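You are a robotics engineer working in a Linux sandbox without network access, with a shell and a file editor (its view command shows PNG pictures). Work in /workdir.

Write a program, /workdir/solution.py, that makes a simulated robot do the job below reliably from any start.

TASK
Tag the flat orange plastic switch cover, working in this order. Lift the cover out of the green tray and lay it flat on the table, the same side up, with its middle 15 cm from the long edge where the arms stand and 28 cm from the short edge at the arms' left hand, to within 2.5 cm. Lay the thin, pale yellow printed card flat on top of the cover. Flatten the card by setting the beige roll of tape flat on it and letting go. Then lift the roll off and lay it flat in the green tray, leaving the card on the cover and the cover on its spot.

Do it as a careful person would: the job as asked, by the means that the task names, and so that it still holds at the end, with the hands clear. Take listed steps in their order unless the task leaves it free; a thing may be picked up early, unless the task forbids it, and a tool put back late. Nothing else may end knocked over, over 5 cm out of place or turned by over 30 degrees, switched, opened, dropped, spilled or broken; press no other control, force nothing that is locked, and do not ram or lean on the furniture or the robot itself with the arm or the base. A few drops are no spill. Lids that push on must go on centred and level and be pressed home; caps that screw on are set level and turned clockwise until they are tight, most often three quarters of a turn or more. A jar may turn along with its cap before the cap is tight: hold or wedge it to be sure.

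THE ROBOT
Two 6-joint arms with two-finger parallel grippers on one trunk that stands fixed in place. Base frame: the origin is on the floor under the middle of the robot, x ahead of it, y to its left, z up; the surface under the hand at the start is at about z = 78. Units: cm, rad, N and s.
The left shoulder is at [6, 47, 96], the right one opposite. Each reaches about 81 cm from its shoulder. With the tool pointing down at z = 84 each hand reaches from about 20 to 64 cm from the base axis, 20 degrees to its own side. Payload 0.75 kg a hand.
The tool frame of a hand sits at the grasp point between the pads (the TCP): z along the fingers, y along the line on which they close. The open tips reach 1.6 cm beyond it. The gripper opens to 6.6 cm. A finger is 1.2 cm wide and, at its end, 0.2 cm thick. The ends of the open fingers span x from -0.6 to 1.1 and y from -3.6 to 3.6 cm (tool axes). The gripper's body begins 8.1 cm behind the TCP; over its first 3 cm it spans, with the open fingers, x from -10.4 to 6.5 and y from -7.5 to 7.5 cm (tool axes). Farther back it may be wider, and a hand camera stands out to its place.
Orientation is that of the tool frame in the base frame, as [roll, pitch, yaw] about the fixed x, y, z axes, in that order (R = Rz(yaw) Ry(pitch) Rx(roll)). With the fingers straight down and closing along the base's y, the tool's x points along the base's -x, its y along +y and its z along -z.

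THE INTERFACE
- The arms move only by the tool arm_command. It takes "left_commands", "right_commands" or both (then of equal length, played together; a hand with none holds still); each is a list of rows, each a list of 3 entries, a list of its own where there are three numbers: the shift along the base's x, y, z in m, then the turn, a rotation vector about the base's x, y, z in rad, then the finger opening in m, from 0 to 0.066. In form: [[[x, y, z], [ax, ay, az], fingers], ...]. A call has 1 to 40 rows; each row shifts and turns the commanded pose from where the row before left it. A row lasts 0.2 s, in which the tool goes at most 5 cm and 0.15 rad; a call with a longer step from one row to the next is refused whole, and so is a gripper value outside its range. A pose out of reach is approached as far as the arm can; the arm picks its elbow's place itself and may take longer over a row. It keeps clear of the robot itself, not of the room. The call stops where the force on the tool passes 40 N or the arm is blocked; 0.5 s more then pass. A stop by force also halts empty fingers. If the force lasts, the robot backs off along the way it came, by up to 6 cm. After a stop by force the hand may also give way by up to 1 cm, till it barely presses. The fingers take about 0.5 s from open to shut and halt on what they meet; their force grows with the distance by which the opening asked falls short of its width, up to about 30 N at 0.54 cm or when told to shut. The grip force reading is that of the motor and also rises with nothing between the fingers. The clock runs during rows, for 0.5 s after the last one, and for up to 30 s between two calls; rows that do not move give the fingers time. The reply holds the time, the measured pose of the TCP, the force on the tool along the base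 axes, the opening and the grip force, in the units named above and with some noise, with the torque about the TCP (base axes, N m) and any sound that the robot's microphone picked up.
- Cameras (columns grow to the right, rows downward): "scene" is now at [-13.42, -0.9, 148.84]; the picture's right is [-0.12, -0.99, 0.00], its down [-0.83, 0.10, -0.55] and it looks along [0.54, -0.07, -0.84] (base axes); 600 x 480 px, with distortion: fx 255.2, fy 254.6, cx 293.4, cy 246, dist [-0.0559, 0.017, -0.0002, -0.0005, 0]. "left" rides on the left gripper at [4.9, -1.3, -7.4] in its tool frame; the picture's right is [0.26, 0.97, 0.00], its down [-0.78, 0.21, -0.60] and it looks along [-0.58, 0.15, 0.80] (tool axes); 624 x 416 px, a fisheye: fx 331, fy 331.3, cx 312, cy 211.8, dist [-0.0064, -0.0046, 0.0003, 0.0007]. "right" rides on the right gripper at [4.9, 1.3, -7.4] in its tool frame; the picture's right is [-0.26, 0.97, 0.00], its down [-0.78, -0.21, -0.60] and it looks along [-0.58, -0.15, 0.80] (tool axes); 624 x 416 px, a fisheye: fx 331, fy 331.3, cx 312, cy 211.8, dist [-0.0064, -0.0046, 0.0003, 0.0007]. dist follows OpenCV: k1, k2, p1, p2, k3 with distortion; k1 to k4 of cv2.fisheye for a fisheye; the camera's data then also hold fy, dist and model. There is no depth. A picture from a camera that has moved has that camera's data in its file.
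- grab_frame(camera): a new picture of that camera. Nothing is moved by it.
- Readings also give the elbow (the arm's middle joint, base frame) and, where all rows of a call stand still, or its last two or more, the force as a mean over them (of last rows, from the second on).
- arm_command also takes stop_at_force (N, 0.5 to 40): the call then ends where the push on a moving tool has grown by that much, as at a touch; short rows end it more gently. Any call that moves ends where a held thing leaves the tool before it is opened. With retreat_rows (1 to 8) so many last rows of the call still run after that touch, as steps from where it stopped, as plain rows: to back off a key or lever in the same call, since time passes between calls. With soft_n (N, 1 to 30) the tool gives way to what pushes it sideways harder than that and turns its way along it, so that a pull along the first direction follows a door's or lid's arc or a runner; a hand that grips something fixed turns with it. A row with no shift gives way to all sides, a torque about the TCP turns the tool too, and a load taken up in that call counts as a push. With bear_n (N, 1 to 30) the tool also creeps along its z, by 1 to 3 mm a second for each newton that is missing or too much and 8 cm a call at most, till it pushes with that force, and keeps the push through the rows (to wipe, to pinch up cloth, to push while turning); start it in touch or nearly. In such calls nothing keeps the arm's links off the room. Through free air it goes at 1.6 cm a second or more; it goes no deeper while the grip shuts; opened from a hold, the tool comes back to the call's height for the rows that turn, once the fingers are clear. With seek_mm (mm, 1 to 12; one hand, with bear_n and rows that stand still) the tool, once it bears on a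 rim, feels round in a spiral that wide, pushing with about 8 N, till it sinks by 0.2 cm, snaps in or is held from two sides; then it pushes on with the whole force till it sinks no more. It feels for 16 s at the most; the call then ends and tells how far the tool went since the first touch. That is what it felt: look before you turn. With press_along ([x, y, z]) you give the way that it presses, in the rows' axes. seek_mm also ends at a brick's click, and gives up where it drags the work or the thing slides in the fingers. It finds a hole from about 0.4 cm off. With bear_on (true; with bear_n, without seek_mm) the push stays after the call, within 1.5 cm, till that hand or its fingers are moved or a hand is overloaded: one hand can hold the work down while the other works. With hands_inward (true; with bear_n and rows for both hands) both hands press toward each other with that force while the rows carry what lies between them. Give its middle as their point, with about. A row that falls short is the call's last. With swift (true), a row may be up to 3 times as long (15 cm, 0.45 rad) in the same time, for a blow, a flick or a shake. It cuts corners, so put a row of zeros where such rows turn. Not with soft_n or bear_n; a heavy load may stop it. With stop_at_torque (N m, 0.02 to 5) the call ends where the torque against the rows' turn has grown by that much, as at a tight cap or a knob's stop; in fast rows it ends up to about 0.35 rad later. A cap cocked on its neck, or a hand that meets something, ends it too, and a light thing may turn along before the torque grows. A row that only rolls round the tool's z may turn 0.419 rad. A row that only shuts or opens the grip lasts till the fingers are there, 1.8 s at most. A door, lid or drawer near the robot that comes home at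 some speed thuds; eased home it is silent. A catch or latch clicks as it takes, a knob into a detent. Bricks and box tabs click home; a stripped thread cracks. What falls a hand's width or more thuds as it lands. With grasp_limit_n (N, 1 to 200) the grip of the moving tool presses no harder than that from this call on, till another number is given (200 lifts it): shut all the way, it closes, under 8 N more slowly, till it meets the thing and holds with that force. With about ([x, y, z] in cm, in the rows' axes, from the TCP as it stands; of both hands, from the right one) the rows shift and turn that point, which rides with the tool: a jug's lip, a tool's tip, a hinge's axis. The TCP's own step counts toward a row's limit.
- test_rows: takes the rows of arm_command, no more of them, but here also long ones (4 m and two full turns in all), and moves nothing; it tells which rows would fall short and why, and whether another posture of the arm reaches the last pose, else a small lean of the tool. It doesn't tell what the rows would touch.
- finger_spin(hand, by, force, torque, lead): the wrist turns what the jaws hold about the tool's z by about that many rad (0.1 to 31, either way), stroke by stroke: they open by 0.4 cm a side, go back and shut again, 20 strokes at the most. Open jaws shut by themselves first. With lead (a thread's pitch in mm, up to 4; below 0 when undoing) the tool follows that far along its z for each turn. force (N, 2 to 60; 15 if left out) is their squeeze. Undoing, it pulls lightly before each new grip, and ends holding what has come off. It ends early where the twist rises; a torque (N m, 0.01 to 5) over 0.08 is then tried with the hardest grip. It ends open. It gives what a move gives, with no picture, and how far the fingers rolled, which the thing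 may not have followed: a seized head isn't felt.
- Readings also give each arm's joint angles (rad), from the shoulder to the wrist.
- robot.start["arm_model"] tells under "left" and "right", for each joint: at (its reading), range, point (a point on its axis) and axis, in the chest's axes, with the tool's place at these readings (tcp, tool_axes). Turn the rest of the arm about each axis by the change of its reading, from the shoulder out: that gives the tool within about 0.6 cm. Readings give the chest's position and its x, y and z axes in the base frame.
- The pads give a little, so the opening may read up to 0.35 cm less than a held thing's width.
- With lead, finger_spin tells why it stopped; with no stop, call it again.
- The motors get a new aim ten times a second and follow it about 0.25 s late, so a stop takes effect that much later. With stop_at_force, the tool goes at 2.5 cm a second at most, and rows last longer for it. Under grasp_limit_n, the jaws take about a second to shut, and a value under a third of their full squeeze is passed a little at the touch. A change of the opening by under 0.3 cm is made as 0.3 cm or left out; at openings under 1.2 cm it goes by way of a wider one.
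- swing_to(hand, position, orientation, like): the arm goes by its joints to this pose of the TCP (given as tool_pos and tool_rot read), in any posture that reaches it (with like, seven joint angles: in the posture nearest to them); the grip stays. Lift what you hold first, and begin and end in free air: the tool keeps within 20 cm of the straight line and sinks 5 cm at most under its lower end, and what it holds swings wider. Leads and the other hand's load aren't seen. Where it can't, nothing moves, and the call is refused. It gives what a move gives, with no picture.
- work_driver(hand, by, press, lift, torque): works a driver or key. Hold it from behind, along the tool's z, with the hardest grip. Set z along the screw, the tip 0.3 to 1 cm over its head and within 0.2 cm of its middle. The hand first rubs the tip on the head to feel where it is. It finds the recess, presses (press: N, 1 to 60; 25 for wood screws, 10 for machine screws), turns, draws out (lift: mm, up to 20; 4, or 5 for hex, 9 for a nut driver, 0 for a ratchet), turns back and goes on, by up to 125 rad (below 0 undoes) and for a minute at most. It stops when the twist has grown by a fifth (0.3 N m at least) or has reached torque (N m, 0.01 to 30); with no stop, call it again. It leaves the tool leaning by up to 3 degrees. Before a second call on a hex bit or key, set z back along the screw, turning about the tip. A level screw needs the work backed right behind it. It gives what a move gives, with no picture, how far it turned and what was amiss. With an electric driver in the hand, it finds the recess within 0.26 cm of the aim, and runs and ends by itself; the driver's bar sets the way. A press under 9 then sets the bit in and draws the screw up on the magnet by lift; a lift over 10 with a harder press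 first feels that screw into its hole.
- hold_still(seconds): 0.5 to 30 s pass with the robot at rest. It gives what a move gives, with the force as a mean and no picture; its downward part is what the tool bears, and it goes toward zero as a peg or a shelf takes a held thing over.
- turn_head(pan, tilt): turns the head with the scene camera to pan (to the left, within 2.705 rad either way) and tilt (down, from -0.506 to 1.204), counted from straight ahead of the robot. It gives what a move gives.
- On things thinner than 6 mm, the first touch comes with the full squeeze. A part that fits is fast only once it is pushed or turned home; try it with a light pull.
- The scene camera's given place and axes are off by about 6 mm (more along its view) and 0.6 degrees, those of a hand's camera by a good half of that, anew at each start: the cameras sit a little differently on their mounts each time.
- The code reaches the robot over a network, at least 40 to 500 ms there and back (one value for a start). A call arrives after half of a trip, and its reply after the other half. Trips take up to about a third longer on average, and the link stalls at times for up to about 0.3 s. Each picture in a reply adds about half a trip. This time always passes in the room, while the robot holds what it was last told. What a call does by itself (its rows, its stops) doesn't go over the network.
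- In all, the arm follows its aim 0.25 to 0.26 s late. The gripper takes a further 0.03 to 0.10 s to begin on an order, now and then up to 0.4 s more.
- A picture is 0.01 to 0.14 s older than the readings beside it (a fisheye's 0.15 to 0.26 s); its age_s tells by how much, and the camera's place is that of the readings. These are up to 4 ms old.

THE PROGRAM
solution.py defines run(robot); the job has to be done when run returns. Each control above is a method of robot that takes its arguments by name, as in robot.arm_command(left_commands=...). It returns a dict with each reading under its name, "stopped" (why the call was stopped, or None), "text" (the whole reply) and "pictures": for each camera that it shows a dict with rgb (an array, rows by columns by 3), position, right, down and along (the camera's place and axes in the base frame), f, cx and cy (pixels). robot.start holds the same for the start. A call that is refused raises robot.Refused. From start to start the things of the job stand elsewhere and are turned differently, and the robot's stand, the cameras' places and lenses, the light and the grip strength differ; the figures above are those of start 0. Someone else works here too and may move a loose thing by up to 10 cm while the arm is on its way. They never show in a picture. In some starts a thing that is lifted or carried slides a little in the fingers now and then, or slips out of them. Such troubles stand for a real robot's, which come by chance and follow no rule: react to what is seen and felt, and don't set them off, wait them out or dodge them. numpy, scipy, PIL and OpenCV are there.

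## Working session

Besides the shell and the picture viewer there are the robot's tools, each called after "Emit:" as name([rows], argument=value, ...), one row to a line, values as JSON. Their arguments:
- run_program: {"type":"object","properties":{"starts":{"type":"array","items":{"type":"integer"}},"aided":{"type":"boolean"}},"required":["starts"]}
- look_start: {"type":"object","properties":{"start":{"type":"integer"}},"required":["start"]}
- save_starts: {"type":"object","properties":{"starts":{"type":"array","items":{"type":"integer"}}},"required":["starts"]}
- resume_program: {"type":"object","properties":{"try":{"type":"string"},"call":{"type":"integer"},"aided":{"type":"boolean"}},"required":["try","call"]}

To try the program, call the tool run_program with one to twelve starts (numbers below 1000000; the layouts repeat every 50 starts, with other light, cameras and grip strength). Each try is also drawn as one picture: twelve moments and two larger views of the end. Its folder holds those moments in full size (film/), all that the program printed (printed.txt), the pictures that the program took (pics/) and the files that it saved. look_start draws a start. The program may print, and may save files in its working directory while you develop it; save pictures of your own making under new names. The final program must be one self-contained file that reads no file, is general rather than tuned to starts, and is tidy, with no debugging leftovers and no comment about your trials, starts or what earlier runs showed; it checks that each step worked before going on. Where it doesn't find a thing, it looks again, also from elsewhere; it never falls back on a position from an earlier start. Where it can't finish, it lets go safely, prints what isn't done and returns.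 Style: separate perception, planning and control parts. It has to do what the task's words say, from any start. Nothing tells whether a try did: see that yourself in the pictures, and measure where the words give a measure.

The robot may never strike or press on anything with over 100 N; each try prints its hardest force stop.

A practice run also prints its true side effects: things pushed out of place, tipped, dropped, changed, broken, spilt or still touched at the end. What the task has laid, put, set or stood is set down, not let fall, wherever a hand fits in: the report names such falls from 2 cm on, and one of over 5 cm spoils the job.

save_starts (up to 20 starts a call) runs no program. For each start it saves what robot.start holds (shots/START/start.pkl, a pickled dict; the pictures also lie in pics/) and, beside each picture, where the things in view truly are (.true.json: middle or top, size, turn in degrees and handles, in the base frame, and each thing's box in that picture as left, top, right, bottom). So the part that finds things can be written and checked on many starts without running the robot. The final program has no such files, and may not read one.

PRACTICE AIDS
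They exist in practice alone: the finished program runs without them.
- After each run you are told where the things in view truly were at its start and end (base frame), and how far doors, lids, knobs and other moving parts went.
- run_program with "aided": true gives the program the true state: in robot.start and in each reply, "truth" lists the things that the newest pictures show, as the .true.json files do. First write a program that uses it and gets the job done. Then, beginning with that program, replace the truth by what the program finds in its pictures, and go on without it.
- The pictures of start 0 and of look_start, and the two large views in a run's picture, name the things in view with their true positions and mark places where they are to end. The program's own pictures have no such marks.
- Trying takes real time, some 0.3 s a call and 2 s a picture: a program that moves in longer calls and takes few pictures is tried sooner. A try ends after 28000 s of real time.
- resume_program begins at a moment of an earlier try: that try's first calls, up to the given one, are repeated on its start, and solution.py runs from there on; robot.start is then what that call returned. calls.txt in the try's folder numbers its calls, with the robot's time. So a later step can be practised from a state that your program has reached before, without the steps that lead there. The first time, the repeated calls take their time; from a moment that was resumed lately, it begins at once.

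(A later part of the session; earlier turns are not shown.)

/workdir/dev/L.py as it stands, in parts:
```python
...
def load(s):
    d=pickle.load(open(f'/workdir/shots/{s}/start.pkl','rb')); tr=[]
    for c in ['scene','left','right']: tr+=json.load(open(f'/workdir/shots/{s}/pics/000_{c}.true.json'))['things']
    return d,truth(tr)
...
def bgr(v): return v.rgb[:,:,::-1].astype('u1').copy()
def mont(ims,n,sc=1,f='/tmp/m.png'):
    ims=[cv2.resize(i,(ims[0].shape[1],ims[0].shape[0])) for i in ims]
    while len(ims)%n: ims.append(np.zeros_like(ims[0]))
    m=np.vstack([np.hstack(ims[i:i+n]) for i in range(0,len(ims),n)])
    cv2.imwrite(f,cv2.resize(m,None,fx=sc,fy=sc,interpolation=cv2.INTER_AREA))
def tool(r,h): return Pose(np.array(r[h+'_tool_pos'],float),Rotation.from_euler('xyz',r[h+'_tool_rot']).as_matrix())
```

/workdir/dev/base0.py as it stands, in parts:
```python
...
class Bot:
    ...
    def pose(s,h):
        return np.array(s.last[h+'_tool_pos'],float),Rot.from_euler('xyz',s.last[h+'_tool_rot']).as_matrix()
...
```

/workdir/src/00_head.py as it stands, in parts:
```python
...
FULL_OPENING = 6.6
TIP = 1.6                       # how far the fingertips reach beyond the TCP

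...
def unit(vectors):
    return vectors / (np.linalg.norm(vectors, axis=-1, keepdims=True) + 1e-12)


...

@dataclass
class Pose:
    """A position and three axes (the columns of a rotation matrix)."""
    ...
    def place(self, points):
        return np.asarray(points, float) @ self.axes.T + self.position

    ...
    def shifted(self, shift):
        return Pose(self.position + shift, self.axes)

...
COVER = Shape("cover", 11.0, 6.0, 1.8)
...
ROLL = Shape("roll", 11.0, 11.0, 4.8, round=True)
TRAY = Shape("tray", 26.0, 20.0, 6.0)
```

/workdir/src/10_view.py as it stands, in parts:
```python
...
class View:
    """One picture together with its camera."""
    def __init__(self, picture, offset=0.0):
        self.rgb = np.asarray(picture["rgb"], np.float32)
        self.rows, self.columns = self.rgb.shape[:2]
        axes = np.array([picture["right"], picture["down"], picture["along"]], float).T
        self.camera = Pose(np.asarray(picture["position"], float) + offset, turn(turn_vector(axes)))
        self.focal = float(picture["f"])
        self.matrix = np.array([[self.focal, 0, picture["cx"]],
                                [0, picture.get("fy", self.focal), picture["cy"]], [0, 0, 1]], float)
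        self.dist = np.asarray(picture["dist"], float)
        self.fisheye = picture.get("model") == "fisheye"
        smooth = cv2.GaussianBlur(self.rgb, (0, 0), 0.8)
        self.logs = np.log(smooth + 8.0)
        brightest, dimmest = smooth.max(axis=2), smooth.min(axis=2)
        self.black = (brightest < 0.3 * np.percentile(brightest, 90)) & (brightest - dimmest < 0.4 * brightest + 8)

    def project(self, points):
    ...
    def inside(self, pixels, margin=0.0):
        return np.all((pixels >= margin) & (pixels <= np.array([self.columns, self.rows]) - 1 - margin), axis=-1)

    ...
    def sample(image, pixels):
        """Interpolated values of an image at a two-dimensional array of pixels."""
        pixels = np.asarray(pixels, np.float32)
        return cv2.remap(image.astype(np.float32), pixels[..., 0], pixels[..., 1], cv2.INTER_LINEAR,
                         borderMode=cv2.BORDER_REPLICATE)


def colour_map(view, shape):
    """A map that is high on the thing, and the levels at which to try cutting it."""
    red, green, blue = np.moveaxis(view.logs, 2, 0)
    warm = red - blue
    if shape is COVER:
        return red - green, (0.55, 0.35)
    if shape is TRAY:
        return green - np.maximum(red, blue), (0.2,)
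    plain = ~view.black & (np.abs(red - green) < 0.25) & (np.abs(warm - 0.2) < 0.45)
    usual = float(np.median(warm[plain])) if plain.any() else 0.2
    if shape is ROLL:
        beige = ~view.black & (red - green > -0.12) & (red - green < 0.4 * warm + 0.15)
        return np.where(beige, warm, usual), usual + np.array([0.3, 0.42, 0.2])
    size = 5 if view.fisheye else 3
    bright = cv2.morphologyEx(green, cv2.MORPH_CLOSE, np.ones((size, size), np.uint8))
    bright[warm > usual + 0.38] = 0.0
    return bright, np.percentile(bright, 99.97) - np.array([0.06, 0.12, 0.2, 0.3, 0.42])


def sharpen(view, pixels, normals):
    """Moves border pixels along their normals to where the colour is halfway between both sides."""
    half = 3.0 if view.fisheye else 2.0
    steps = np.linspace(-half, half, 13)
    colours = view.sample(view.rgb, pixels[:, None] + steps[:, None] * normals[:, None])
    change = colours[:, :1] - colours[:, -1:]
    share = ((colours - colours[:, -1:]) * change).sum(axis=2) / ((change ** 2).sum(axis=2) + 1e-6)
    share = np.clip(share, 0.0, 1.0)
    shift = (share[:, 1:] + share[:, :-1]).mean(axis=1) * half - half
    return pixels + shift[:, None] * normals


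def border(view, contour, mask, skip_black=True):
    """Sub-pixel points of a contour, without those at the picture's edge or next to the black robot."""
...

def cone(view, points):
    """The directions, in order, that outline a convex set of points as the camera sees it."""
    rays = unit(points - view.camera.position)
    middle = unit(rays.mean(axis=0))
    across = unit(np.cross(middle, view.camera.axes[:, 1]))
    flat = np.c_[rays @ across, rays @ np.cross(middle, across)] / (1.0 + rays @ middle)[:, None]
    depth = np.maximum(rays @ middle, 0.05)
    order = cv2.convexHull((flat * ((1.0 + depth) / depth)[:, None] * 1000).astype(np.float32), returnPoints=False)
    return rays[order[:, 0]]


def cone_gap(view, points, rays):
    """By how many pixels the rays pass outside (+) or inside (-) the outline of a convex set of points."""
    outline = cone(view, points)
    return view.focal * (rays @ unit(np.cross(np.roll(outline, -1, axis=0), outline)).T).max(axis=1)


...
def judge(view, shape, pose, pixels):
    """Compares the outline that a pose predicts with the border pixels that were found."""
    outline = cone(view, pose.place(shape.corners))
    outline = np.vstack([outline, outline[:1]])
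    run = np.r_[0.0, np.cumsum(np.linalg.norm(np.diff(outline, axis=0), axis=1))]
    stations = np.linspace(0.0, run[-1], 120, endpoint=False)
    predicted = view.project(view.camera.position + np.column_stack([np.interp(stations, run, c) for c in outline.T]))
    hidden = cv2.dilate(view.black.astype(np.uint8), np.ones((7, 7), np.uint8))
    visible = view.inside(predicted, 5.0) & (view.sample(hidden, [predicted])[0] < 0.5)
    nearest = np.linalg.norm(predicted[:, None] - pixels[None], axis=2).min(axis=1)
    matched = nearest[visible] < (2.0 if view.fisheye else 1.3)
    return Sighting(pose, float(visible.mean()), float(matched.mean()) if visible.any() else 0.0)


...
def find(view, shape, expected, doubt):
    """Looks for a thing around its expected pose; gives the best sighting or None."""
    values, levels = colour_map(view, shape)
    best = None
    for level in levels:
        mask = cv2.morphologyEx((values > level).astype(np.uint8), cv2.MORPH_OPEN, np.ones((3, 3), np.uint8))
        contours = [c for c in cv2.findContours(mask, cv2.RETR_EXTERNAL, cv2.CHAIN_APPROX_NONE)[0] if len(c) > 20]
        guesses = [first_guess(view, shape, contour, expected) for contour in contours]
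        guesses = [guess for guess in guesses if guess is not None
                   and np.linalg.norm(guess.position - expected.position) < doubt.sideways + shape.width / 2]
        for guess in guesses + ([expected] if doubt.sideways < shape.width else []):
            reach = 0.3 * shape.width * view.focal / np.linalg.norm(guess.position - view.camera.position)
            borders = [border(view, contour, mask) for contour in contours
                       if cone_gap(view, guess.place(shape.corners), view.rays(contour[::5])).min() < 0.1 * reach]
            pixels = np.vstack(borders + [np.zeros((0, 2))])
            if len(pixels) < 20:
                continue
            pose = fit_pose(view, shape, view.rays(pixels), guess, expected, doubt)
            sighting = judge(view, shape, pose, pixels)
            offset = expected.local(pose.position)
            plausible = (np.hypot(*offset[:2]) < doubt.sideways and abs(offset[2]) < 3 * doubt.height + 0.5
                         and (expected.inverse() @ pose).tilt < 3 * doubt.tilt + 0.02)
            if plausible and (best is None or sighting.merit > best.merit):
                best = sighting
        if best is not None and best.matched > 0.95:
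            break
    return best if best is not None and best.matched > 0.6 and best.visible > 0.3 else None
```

View /tmp/m.png

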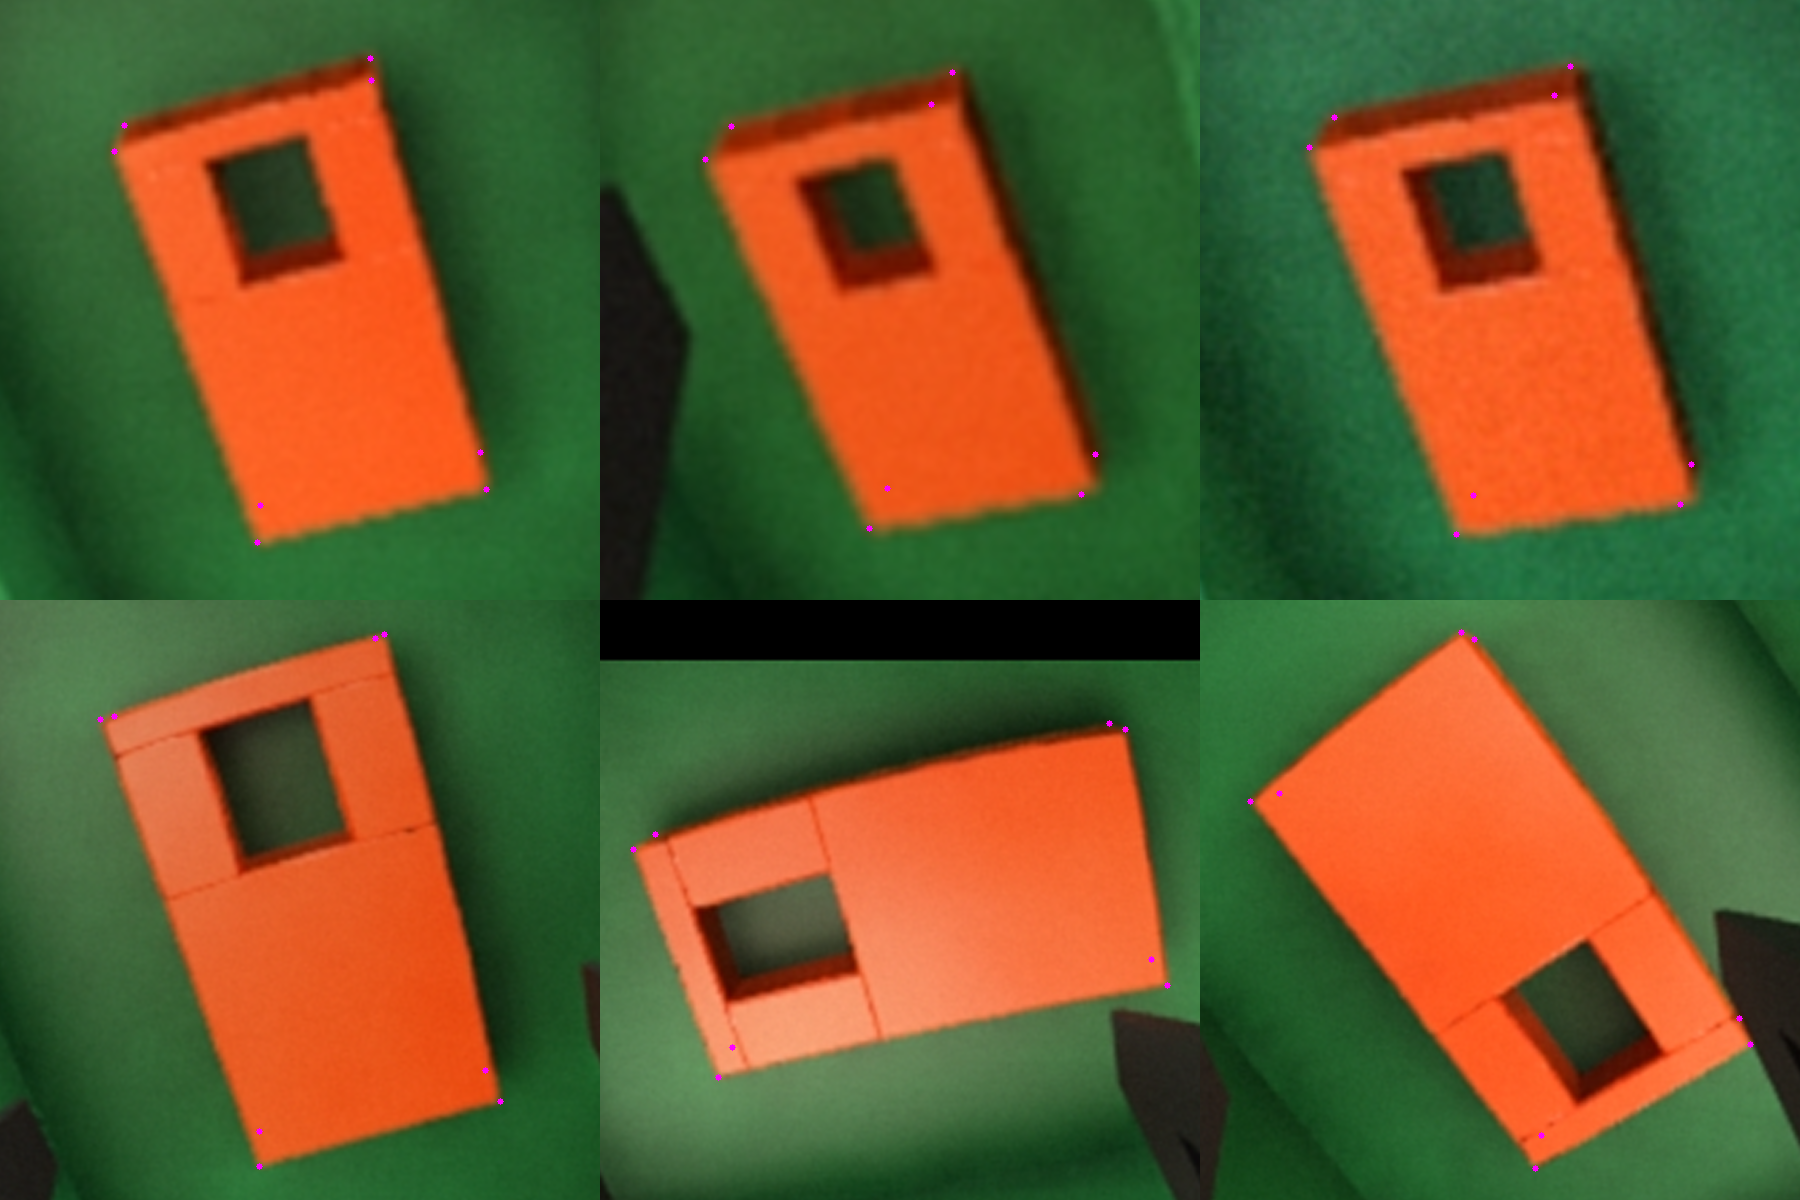

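```bash
cd /workdir/dev; cat > t8.py <<'E'
exec(open('L.py').read())
def finger(p,sg,w):
    x0,x1,yi,yo,X0,X1,Yi,Yo=p
    P=[[x,sg*(w/2+y),1.6] for x in(x0,x1) for y in(yi,yo)]+[[x,sg*(w/2+y),-2.0] for x in(X0,X1) for y in(Yi,Yo)]
    return np.array(P)
p0=np.array([-0.5,0.55,0,0.25,-1.9,1.9,0.3,1.8])
data=[]
def add(r,pic,h,key):
    v=View(pic); T=tool(r,h); w=r[h+'_gripper_width']
    val=cv2.GaussianBlur(v.rgb,(0,0),0.8).max(2); mask=(val<np.percentile(val,90)*0.33).astype('u1')
    cs=[c for c in cv2.findContours(mask,cv2.RETR_EXTERNAL,cv2.CHAIN_APPROX_NONE)[0] if len(c)>200]
    px=np.vstack([border(v,c,mask,False) for c in cs])
    for sg in(-1,1):
        tip=v.project(T.place([0,sg*w/2,1.6])); k=np.linalg.norm(px-tip,axis=1)<75
        rays=v.rays(px[k][::3]); k=np.abs(cone_gap(v,T.place(finger(p0,sg,w)),rays))<28
        data.append((key,v,T,sg,w,rays[k]))
for s in range(30):
    d,_=load(s); add(d,d['pictures']['left'],'left',s)
    if s<12: add(d,d['pictures']['right'],'right',30+s)
log=pickle.load(open('../runs/004_start0/log.pkl','rb'))
for t,r in log[1:]:
    if 'left_tool_pos' in r: last=r
    if 'left' in r['pictures'] and 1.5<last['left_gripper_width']<3.5 and last['left_tool_pos'][2]>90: add(last,r['pictures']['left'],'left',0)
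n=42
def res(x):
    o=[]
    for key,v,T,sg,w,rays in data: o.append(cone_gap(v,T.shifted(-T.axes@x[8+3*key:11+3*key]).place(finger(x[:8],sg,w)),rays))
    return np.concatenate(o+[x[8:]/0.25*2,(x[:8]-p0)*3])
from scipy.sparse import lil_matrix
x=np.r_[p0,np.zeros(3*n)]; m=len(res(x)); S=lil_matrix((m,len(x))); i=0
for key,v,T,sg,w,rays in data: S[i:i+len(rays),:8]=1; S[i:i+len(rays),8+3*key:11+3*key]=1; i+=len(rays)
for j in range(3*n): S[i+j,8+j]=1
for j in range(8): S[i+3*n+j,j]=1
for sc in(5,1.5,0.6):
    f=least_squares(res,x,jac_sparsity=S,loss='cauchy',f_scale=sc,max_nfev=25,x_scale=0.1); x=f.x
    print(np.round(x[:8],3).tolist(),np.median(np.abs(f.fun)))
o=x[8:].reshape(-1,3); print(o[:30].mean(0),o[:30].std(0),o[30:].mean(0),o[30:].std(0)); print(o[:3],o[30:33])
ims=[]
for key,v,T,sg,w,rays in data[:4]+data[-4:]:
    im=bgr(v); P=T.shifted(-T.axes@o[key]).place(finger(x[:8],sg,w)); c=cone(v,P); c=np.vstack([c,c[:1]])
    Q=np.vstack([a+(b-a)*np.linspace(0,1,8)[:,None] for a,b in zip(c,c[1:])])
    cv2.polylines(im,[(v.project(v.camera.position+Q)*16).astype('i4')],True,(255,0,255),1,cv2.LINE_AA,4); ims.append(im)
mont(ims[:3]+ims[-3:],3,0.9)
E
time python3 t8.py
```

```text
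[-0.07, 0.941, -0.0, 0.057, -1.784, 1.618, 0.515, 1.613] 0.6723279906876405
[-0.069, 0.939, 0.017, 0.009, -1.799, 1.63, 0.518, 1.615] 0.29972459749106056
[-0.08, 0.934, 0.012, 0.013, -1.789, 1.638, 0.521, 1.613] 0.22401868757522006
[-0.02  0.06 -0.01] [0.23 0.14 0.1 ] [0.03 0.01 0.01] [0.25 0.17 0.08]
[[-0.14  0.08  0.09]
 [-0.04  0.18  0.04]
 [ 0.03  0.15  0.05]] [[ 0.39  0.21 -0.15]
 [ 0.26  0.11  0.05]
 [ 0.25  0.14  0.11]]
real	0m16.809s
user	0m15.314s
sys	0m0.825s
```

View /tmp/m.png

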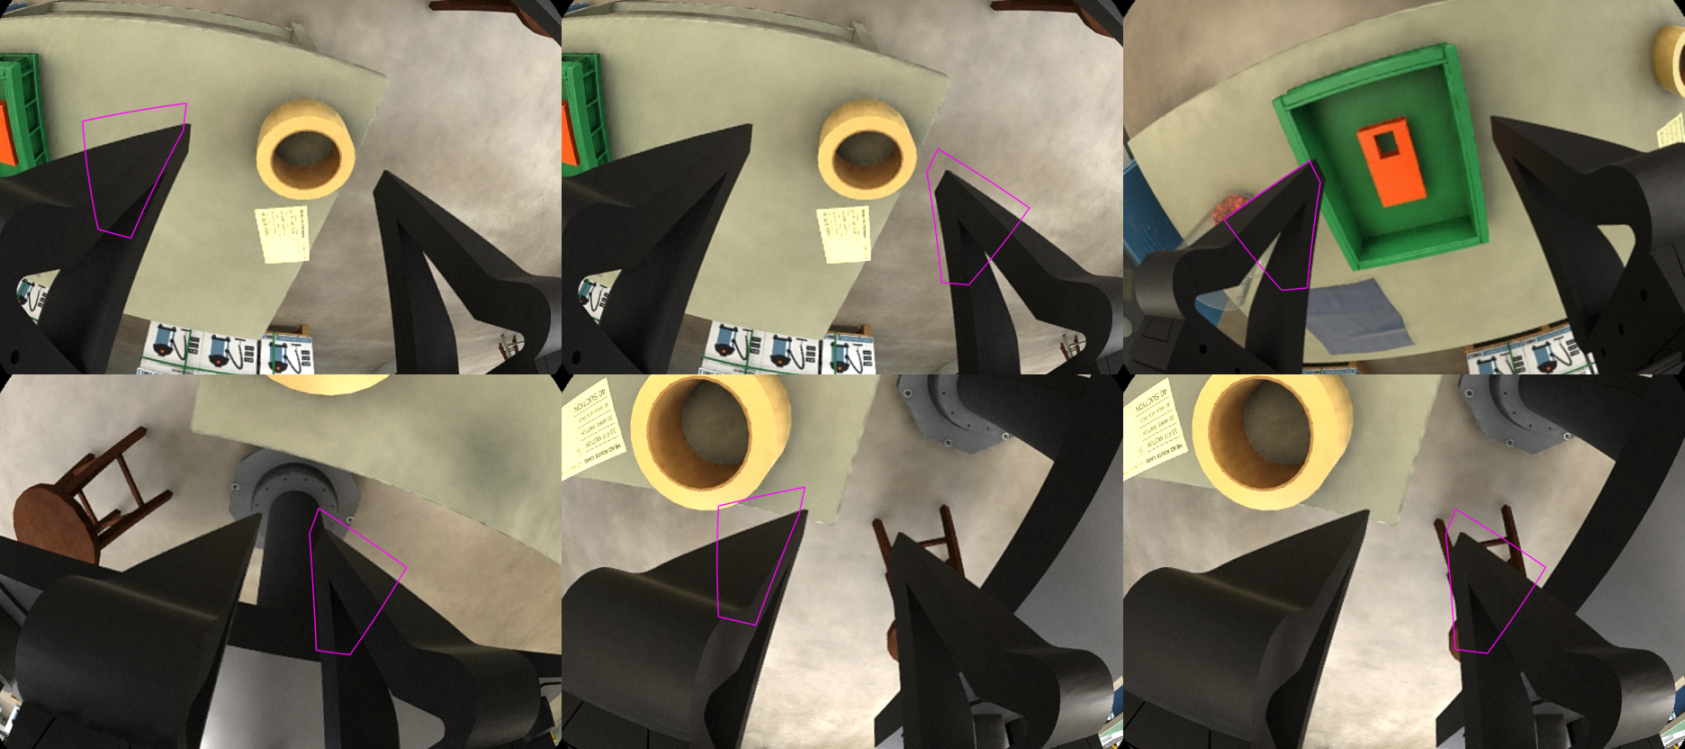

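```bash
cd /workdir/src; python3 - <<'E'
s=open('10_view.py').read()
a=s.index('def colour_map'); b=s.index('def sharpen')
s=s[:a]+'''def colour_map(view, shape):
    """A map that is high on the thing, and the levels at which to try cutting it."""
    red, green, blue = np.moveaxis(view.logs, 2, 0)
    warm = red - blue
    if shape is COVER:
        return np.where(view.hidden, 0.0, red - green), (0.5, 0.3)
    if shape is TRAY:
        return green - np.maximum(red, blue), (0.2,)
    plain = ~view.hidden & (np.abs(red - green) < 0.25) & (np.abs(warm - 0.2) < 0.45)
    usual = float(np.median(warm[plain])) if plain.any() else 0.2
    if shape is ROLL:
        beige = ~view.hidden & (red - green > -0.12) & (red - green < 0.4 * warm + 0.15)
        return np.where(beige, warm, usual), usual + np.array([0.3, 0.42, 0.2])
    size = 5 if view.fisheye else 3
    bright = cv2.morphologyEx(green, cv2.MORPH_CLOSE, np.ones((size, size), np.uint8))
    bright[view.hidden | (warm > usual + 0.38)] = 0.0
    return bright, np.percentile(bright, 99.97) - np.array([0.06, 0.12, 0.2, 0.3, 0.42])


'''+s[b:]
s=s.replace('''        self.black = (brightest < 0.3 * np.percentile(brightest, 90)) & (brightest - dimmest < 0.4 * brightest + 8)
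''','''        black = (brightest < 0.3 * np.percentile(brightest, 90)) & (brightest - dimmest < 0.25 * brightest + 3)
        self.hidden = cv2.morphologyEx(black.astype(np.uint8), cv2.MORPH_OPEN, np.ones((5, 5), np.uint8)) > 0
''')
a=s.index('def sharpen'); b=s.index('def cone(')
s=s[:a]+'''def edge_shift(view, pixels, normals):
    """How far along its normal each pixel is from where the colour is halfway between both sides."""
    half = 3.0 if view.fisheye else 2.0
    steps = np.linspace(-half, half, 13)
    colours = view.sample(view.rgb, pixels[:, None] + steps[:, None] * normals[:, None])
    change = colours[:, :1] - colours[:, -1:]
    share = ((colours - colours[:, -1:]) * change).sum(axis=2) / ((change ** 2).sum(axis=2) + 1e-6)
    share = np.clip(share, 0.0, 1.0)
    return (share[:, 1:] + share[:, :-1]).mean(axis=1) * half - half


def outward(pixels, stride):
    """Outward normals of a closed chain of pixels."""
    along = np.roll(pixels, -stride, axis=0) - np.roll(pixels, stride, axis=0)
    sense = np.sign(cv2.contourArea(pixels.astype(np.float32), oriented=True))
    return sense * unit(np.c_[along[:, 1], -along[:, 0]])


def border(view, contour):
    """Sub-pixel points of a contour, without those at the picture's edge or next to the robot."""
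    pixels = contour[:, 0].astype(float)
    normals = outward(pixels, 3)
    pixels += 0.5 * normals
    beyond = pixels[:, None] + np.array([1.0, 2.5, 4.0])[:, None] * normals[:, None]
    keep = view.inside(pixels, 4.0) & (view.sample(view.hidden, beyond).max(axis=1) < 0.5)
    return (pixels + np.clip(edge_shift(view, pixels, normals), -1.2, 2.0)[:, None] * normals)[keep]


'''+s[b:]
a=s.index('@dataclass\nclass Sighting')
s=s[:a]+'''def outline_pixels(view, points, count=120):
    """Evenly spaced pixels on the outline of a convex set of points."""
    outline = cone(view, points)
    outline = np.vstack([outline, outline[:1]])
    run = np.r_[0.0, np.cumsum(np.linalg.norm(np.diff(outline, axis=0), axis=1))]
    stations = np.linspace(0.0, run[-1], count, endpoint=False)
    return view.project(view.camera.position + np.column_stack([np.interp(stations, run, c) for c in outline.T]))


def finger_corners(opening, side, back=-2.0):
    """Corners of one wedge-shaped finger (side is +1 or -1) in the tool frame, from its tip to z = back."""
    share = (TIP - back) / 3.6
    tip = [[x, side * opening / 2, TIP] for x in FINGER_X]
    root = [[x + share * dx, side * (opening / 2 + share * dy), back]
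            for x, dx in zip(FINGER_X, (-1.7, 0.7)) for dy in (0.52, 1.6)]
    return np.array(tip + root)


def hide_fingers(view, tool, opening):
    mask = view.hidden.astype(np.uint8)
    for side in (-1, 1):
        outline = outline_pixels(view, tool.place(finger_corners(opening, side, back=-4.5)))
        cv2.fillPoly(mask, [np.round(outline).astype(np.int32)], 1)
    view.hidden = mask > 0


def camera_offset(view, tool, opening):
    """How far a hand's camera sits from its given place (tool axes), judged by the open fingertips; or None."""
    fingers = [tool.place(finger_corners(opening, side)) for side in (-1, 1)]

    def tip_outlines(offset):
        for corners in fingers:
            corners = corners - tool.axes @ offset
            pixels = outline_pixels(view, corners, 160)
            near = np.linalg.norm(pixels - view.project(corners[:2].mean(axis=0)), axis=1) < 55
            yield corners, pixels[near], outward(pixels, 1)[near]

    def contrast(pixels, normals, depth):
        value = view.logs.max(axis=2)
        return np.clip(view.sample(value, pixels + depth * normals) - view.sample(value, pixels - depth * normals),
                       -0.5, 0.5)

    outlines = list(tip_outlines(np.zeros(3)))
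    pixels, normals = (np.vstack([outline[k] for outline in outlines]) for k in (1, 2))
    shifts = np.array(list(product(np.arange(-44.0, 45.0, 2.0), repeat=2)))
    scores = sum(contrast(pixels + shifts[:, None], normals, depth).mean(axis=1) for depth in (2.5, 5.0))
    edges = [outline[1] + shifts[np.argmax(scores)] for outline in outlines]
    offset = np.zeros(3)
    for _ in range(4):
        rays = [view.rays(edge) for edge in edges]
        offset = least_squares(lambda o: np.concatenate([cone_gap(view, corners - tool.axes @ o, r)
                                                         for corners, r in zip(fingers, rays)] + [o / 0.3]),
                               offset, loss="soft_l1", x_scale=0.1).x
        outlines = list(tip_outlines(offset))
        edges = [p + edge_shift(view, p, n)[:, None] * n for _, p, n in outlines]
    agreed = [np.mean((np.abs(edge_shift(view, p, n)) < 1.0) & (contrast(p[None], n, 2.5)[0] > 0.2))
              for _, p, n in outlines]
    return offset if min(agreed) > 0.7 else None


'''+s[a:]
a=s.index('    outline = cone(view, pose.place(shape.corners))'); b=s.index('    visible = view.inside(predicted')
s=s[:a]+'''    predicted = outline_pixels(view, pose.place(shape.corners))
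    hidden = cv2.dilate(view.hidden.astype(np.uint8), np.ones((9, 9), np.uint8))
'''+s[b:]
s=s.replace('border(view, contour, mask)','border(view, contour)')
open('10_view.py','w').write(s)
h=open('00_head.py').read()
h=h.replace("TIP = 1.6  ","FINGER_X = (-0.08, 0.93)        # a fingertip's span along the tool's x\nTIP = 1.6  ")
open('00_head.py','w').write(h)
E
cd ../dev; cat > t8.py <<'E'
exec(open('L.py').read())
def finger(p,sg,w):
    x0,x1,yi,zz,X0,X1,Yi,Yo=p
    return np.array([[x,sg*(w/2+yi),1.6+zz] for x in(x0,x1)]+[[x,sg*(w/2+y),-2.0] for x in(X0,X1) for y in(Yi,Yo)])
p0=np.array([-0.08,0.93,0,0,-1.78,1.63,0.52,1.6])
data=[];offs=[]
for s in range(30):
  d,_=load(s)
  for h in('left','right'):
    v=View(d['pictures'][h]); T=tool(d,h); w=d[h+'_gripper_width']; t=time.time(); o=camera_offset(v,T,w)
    if o is None: print(s,h,'none'); continue
    offs.append(o)
    for sg in(-1,1):
        c=T.place(finger_corners(w,sg)-o); p=outline_pixels(v,c,160); n=outward(p,1); k=np.linalg.norm(p-v.project(c[:2].mean(0)),axis=1)<70
        data.append((len(offs)-1,v,T,sg,w,v.rays((p+edge_shift(v,p,n)[:,None]*n)[k])))
offs=np.array(offs); print(time.time()-t,offs.mean(0),offs.std(0),offs[0])
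n=len(offs)
def res(x):
    o=[]
    for key,v,T,sg,w,rays in data: o.append(cone_gap(v,T.shifted(-T.axes@x[8+3*key:11+3*key]).place(finger(x[:8],sg,w)),rays))
    return np.concatenate(o+[x[8:]/0.25*0.5,(x[:8]-p0)*1])
from scipy.sparse import lil_matrix
x=np.r_[p0,offs.ravel()]; m=len(res(x)); S=lil_matrix((m,len(x))); i=0
for key,v,T,sg,w,rays in data: S[i:i+len(rays),:8]=1; S[i:i+len(rays),8+3*key:11+3*key]=1; i+=len(rays)
for j in range(3*n): S[i+j,8+j]=1
for j in range(8): S[i+3*n+j,j]=1
print(np.median(np.abs(res(x))))
f=least_squares(res,x,jac_sparsity=S,loss='soft_l1',f_scale=0.6,max_nfev=60,x_scale=0.1,tr_options=dict(atol=1e-10,btol=1e-10,maxiter=3000)); x=f.x
print(np.round(x[:8],3).tolist(),np.median(np.abs(f.fun))); o=x[8:].reshape(-1,3); print(o.mean(0),o.std(0))
E
time python3 t8.py
```

```text
0 right none
1 right none
2 left none
2 right none
4 right none
8 right none
10 left none
12 right none
13 left none
18 left none
18 right none
20 right none
21 right none
22 left none
23 right none
24 right none
26 left none
28 right none
0.1238107681274414 [-0.03 -0.02 -0.02] [0.27 0.21 0.25] [ 0.23 -0.29  0.63]
0.3820002868232122
[0.038, 1.059, -0.074, -0.206, -1.11, 1.605, 0.226, 1.876] 0.19422706629510886
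[ 0.01 -0.01 -0.  ] [0.27 0.21 0.25]
real	0m11.132s
user	0m10.499s
sys	0m0.602s
```

```bash
cd /workdir/dev; sed -i 's/(x\[:8\]-p0)\*1\]/(x[:8]-p0)*np.array([1,1,1000,1000,1,1,1,1])]/' t8.py; python3 t8.py | tail -3
```

```text
0.3820002868232122
[-0.07, 0.975, -0.0, -0.0, -1.287, 1.554, 0.318, 2.067] 0.19413822705011313
[ 0.02 -0.02  0.  ] [0.28 0.21 0.25]
```

```bash
cd /workdir/dev; sed -i 's/FINGER_X = (-0.08, 0.93)/FINGER_X = (-0.07, 0.97)/' ../src/00_head.py; sed -i 's/zip(FINGER_X, (-1.7, 0.7)) for dy in (0.52, 1.6)/zip(FINGER_X, (-1.22, 0.58)) for dy in (0.32, 2.07)/' ../src/10_view.py; sed -i 's/^p0=.*/p0=np.array([-0.07,0.97,0,0,-1.29,1.55,0.32,2.07])/' t8.py; python3 t8.py | tr '\n' ';'; cat > t9.py <<'E'
exec(open('L.py').read())
ims=[]
for s,h in [(0,'left'),(0,'right'),(1,'right'),(2,'left'),(8,'right'),(18,'left')]:
    d,_=load(s); v=View(d['pictures'][h]); T=tool(d,h); w=d[h+'_gripper_width']
    o=camera_offset(v,T,w); print(s,h,o)
    if o is not None: v=View(d['pictures'][h],T.axes@o)
    hide_fingers(v,T,w); im=bgr(v); im[v.hidden]=im[v.hidden]//2+[100,0,100]
    for sg in(-1,1): cv2.polylines(im,[(outline_pixels(v,T.place(finger_corners(w,sg,-4.5)))*16).astype('i4')],True,(0,255,255),1,cv2.LINE_AA,4)
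    ims.append(im)
mont(ims,3,0.9)
E
python3 t9.py
```

```text
0 right none;2 left none;2 right none;4 right none;6 left none;8 right none;10 right none;12 right none;13 left none;18 left none;18 right none;21 right none;23 right none;24 right none;26 left none;28 right none;0.10142827033996582 [ 0.03 -0.   -0.03] [0.27 0.21 0.25] [ 0.28 -0.29  0.65];0.21508823825309173;[-0.09, 0.953, -0.0, 0.0, -1.352, 1.507, 0.34, 2.16] 0.1998091772096407;[ 0.01 -0.01 -0.02] [0.27 0.2  0.25];0 left [ 0.28 -0.29  0.65]
0 right None
1 right [ 0.32  0.06 -0.14]
2 left None
8 right None
18 left None
```

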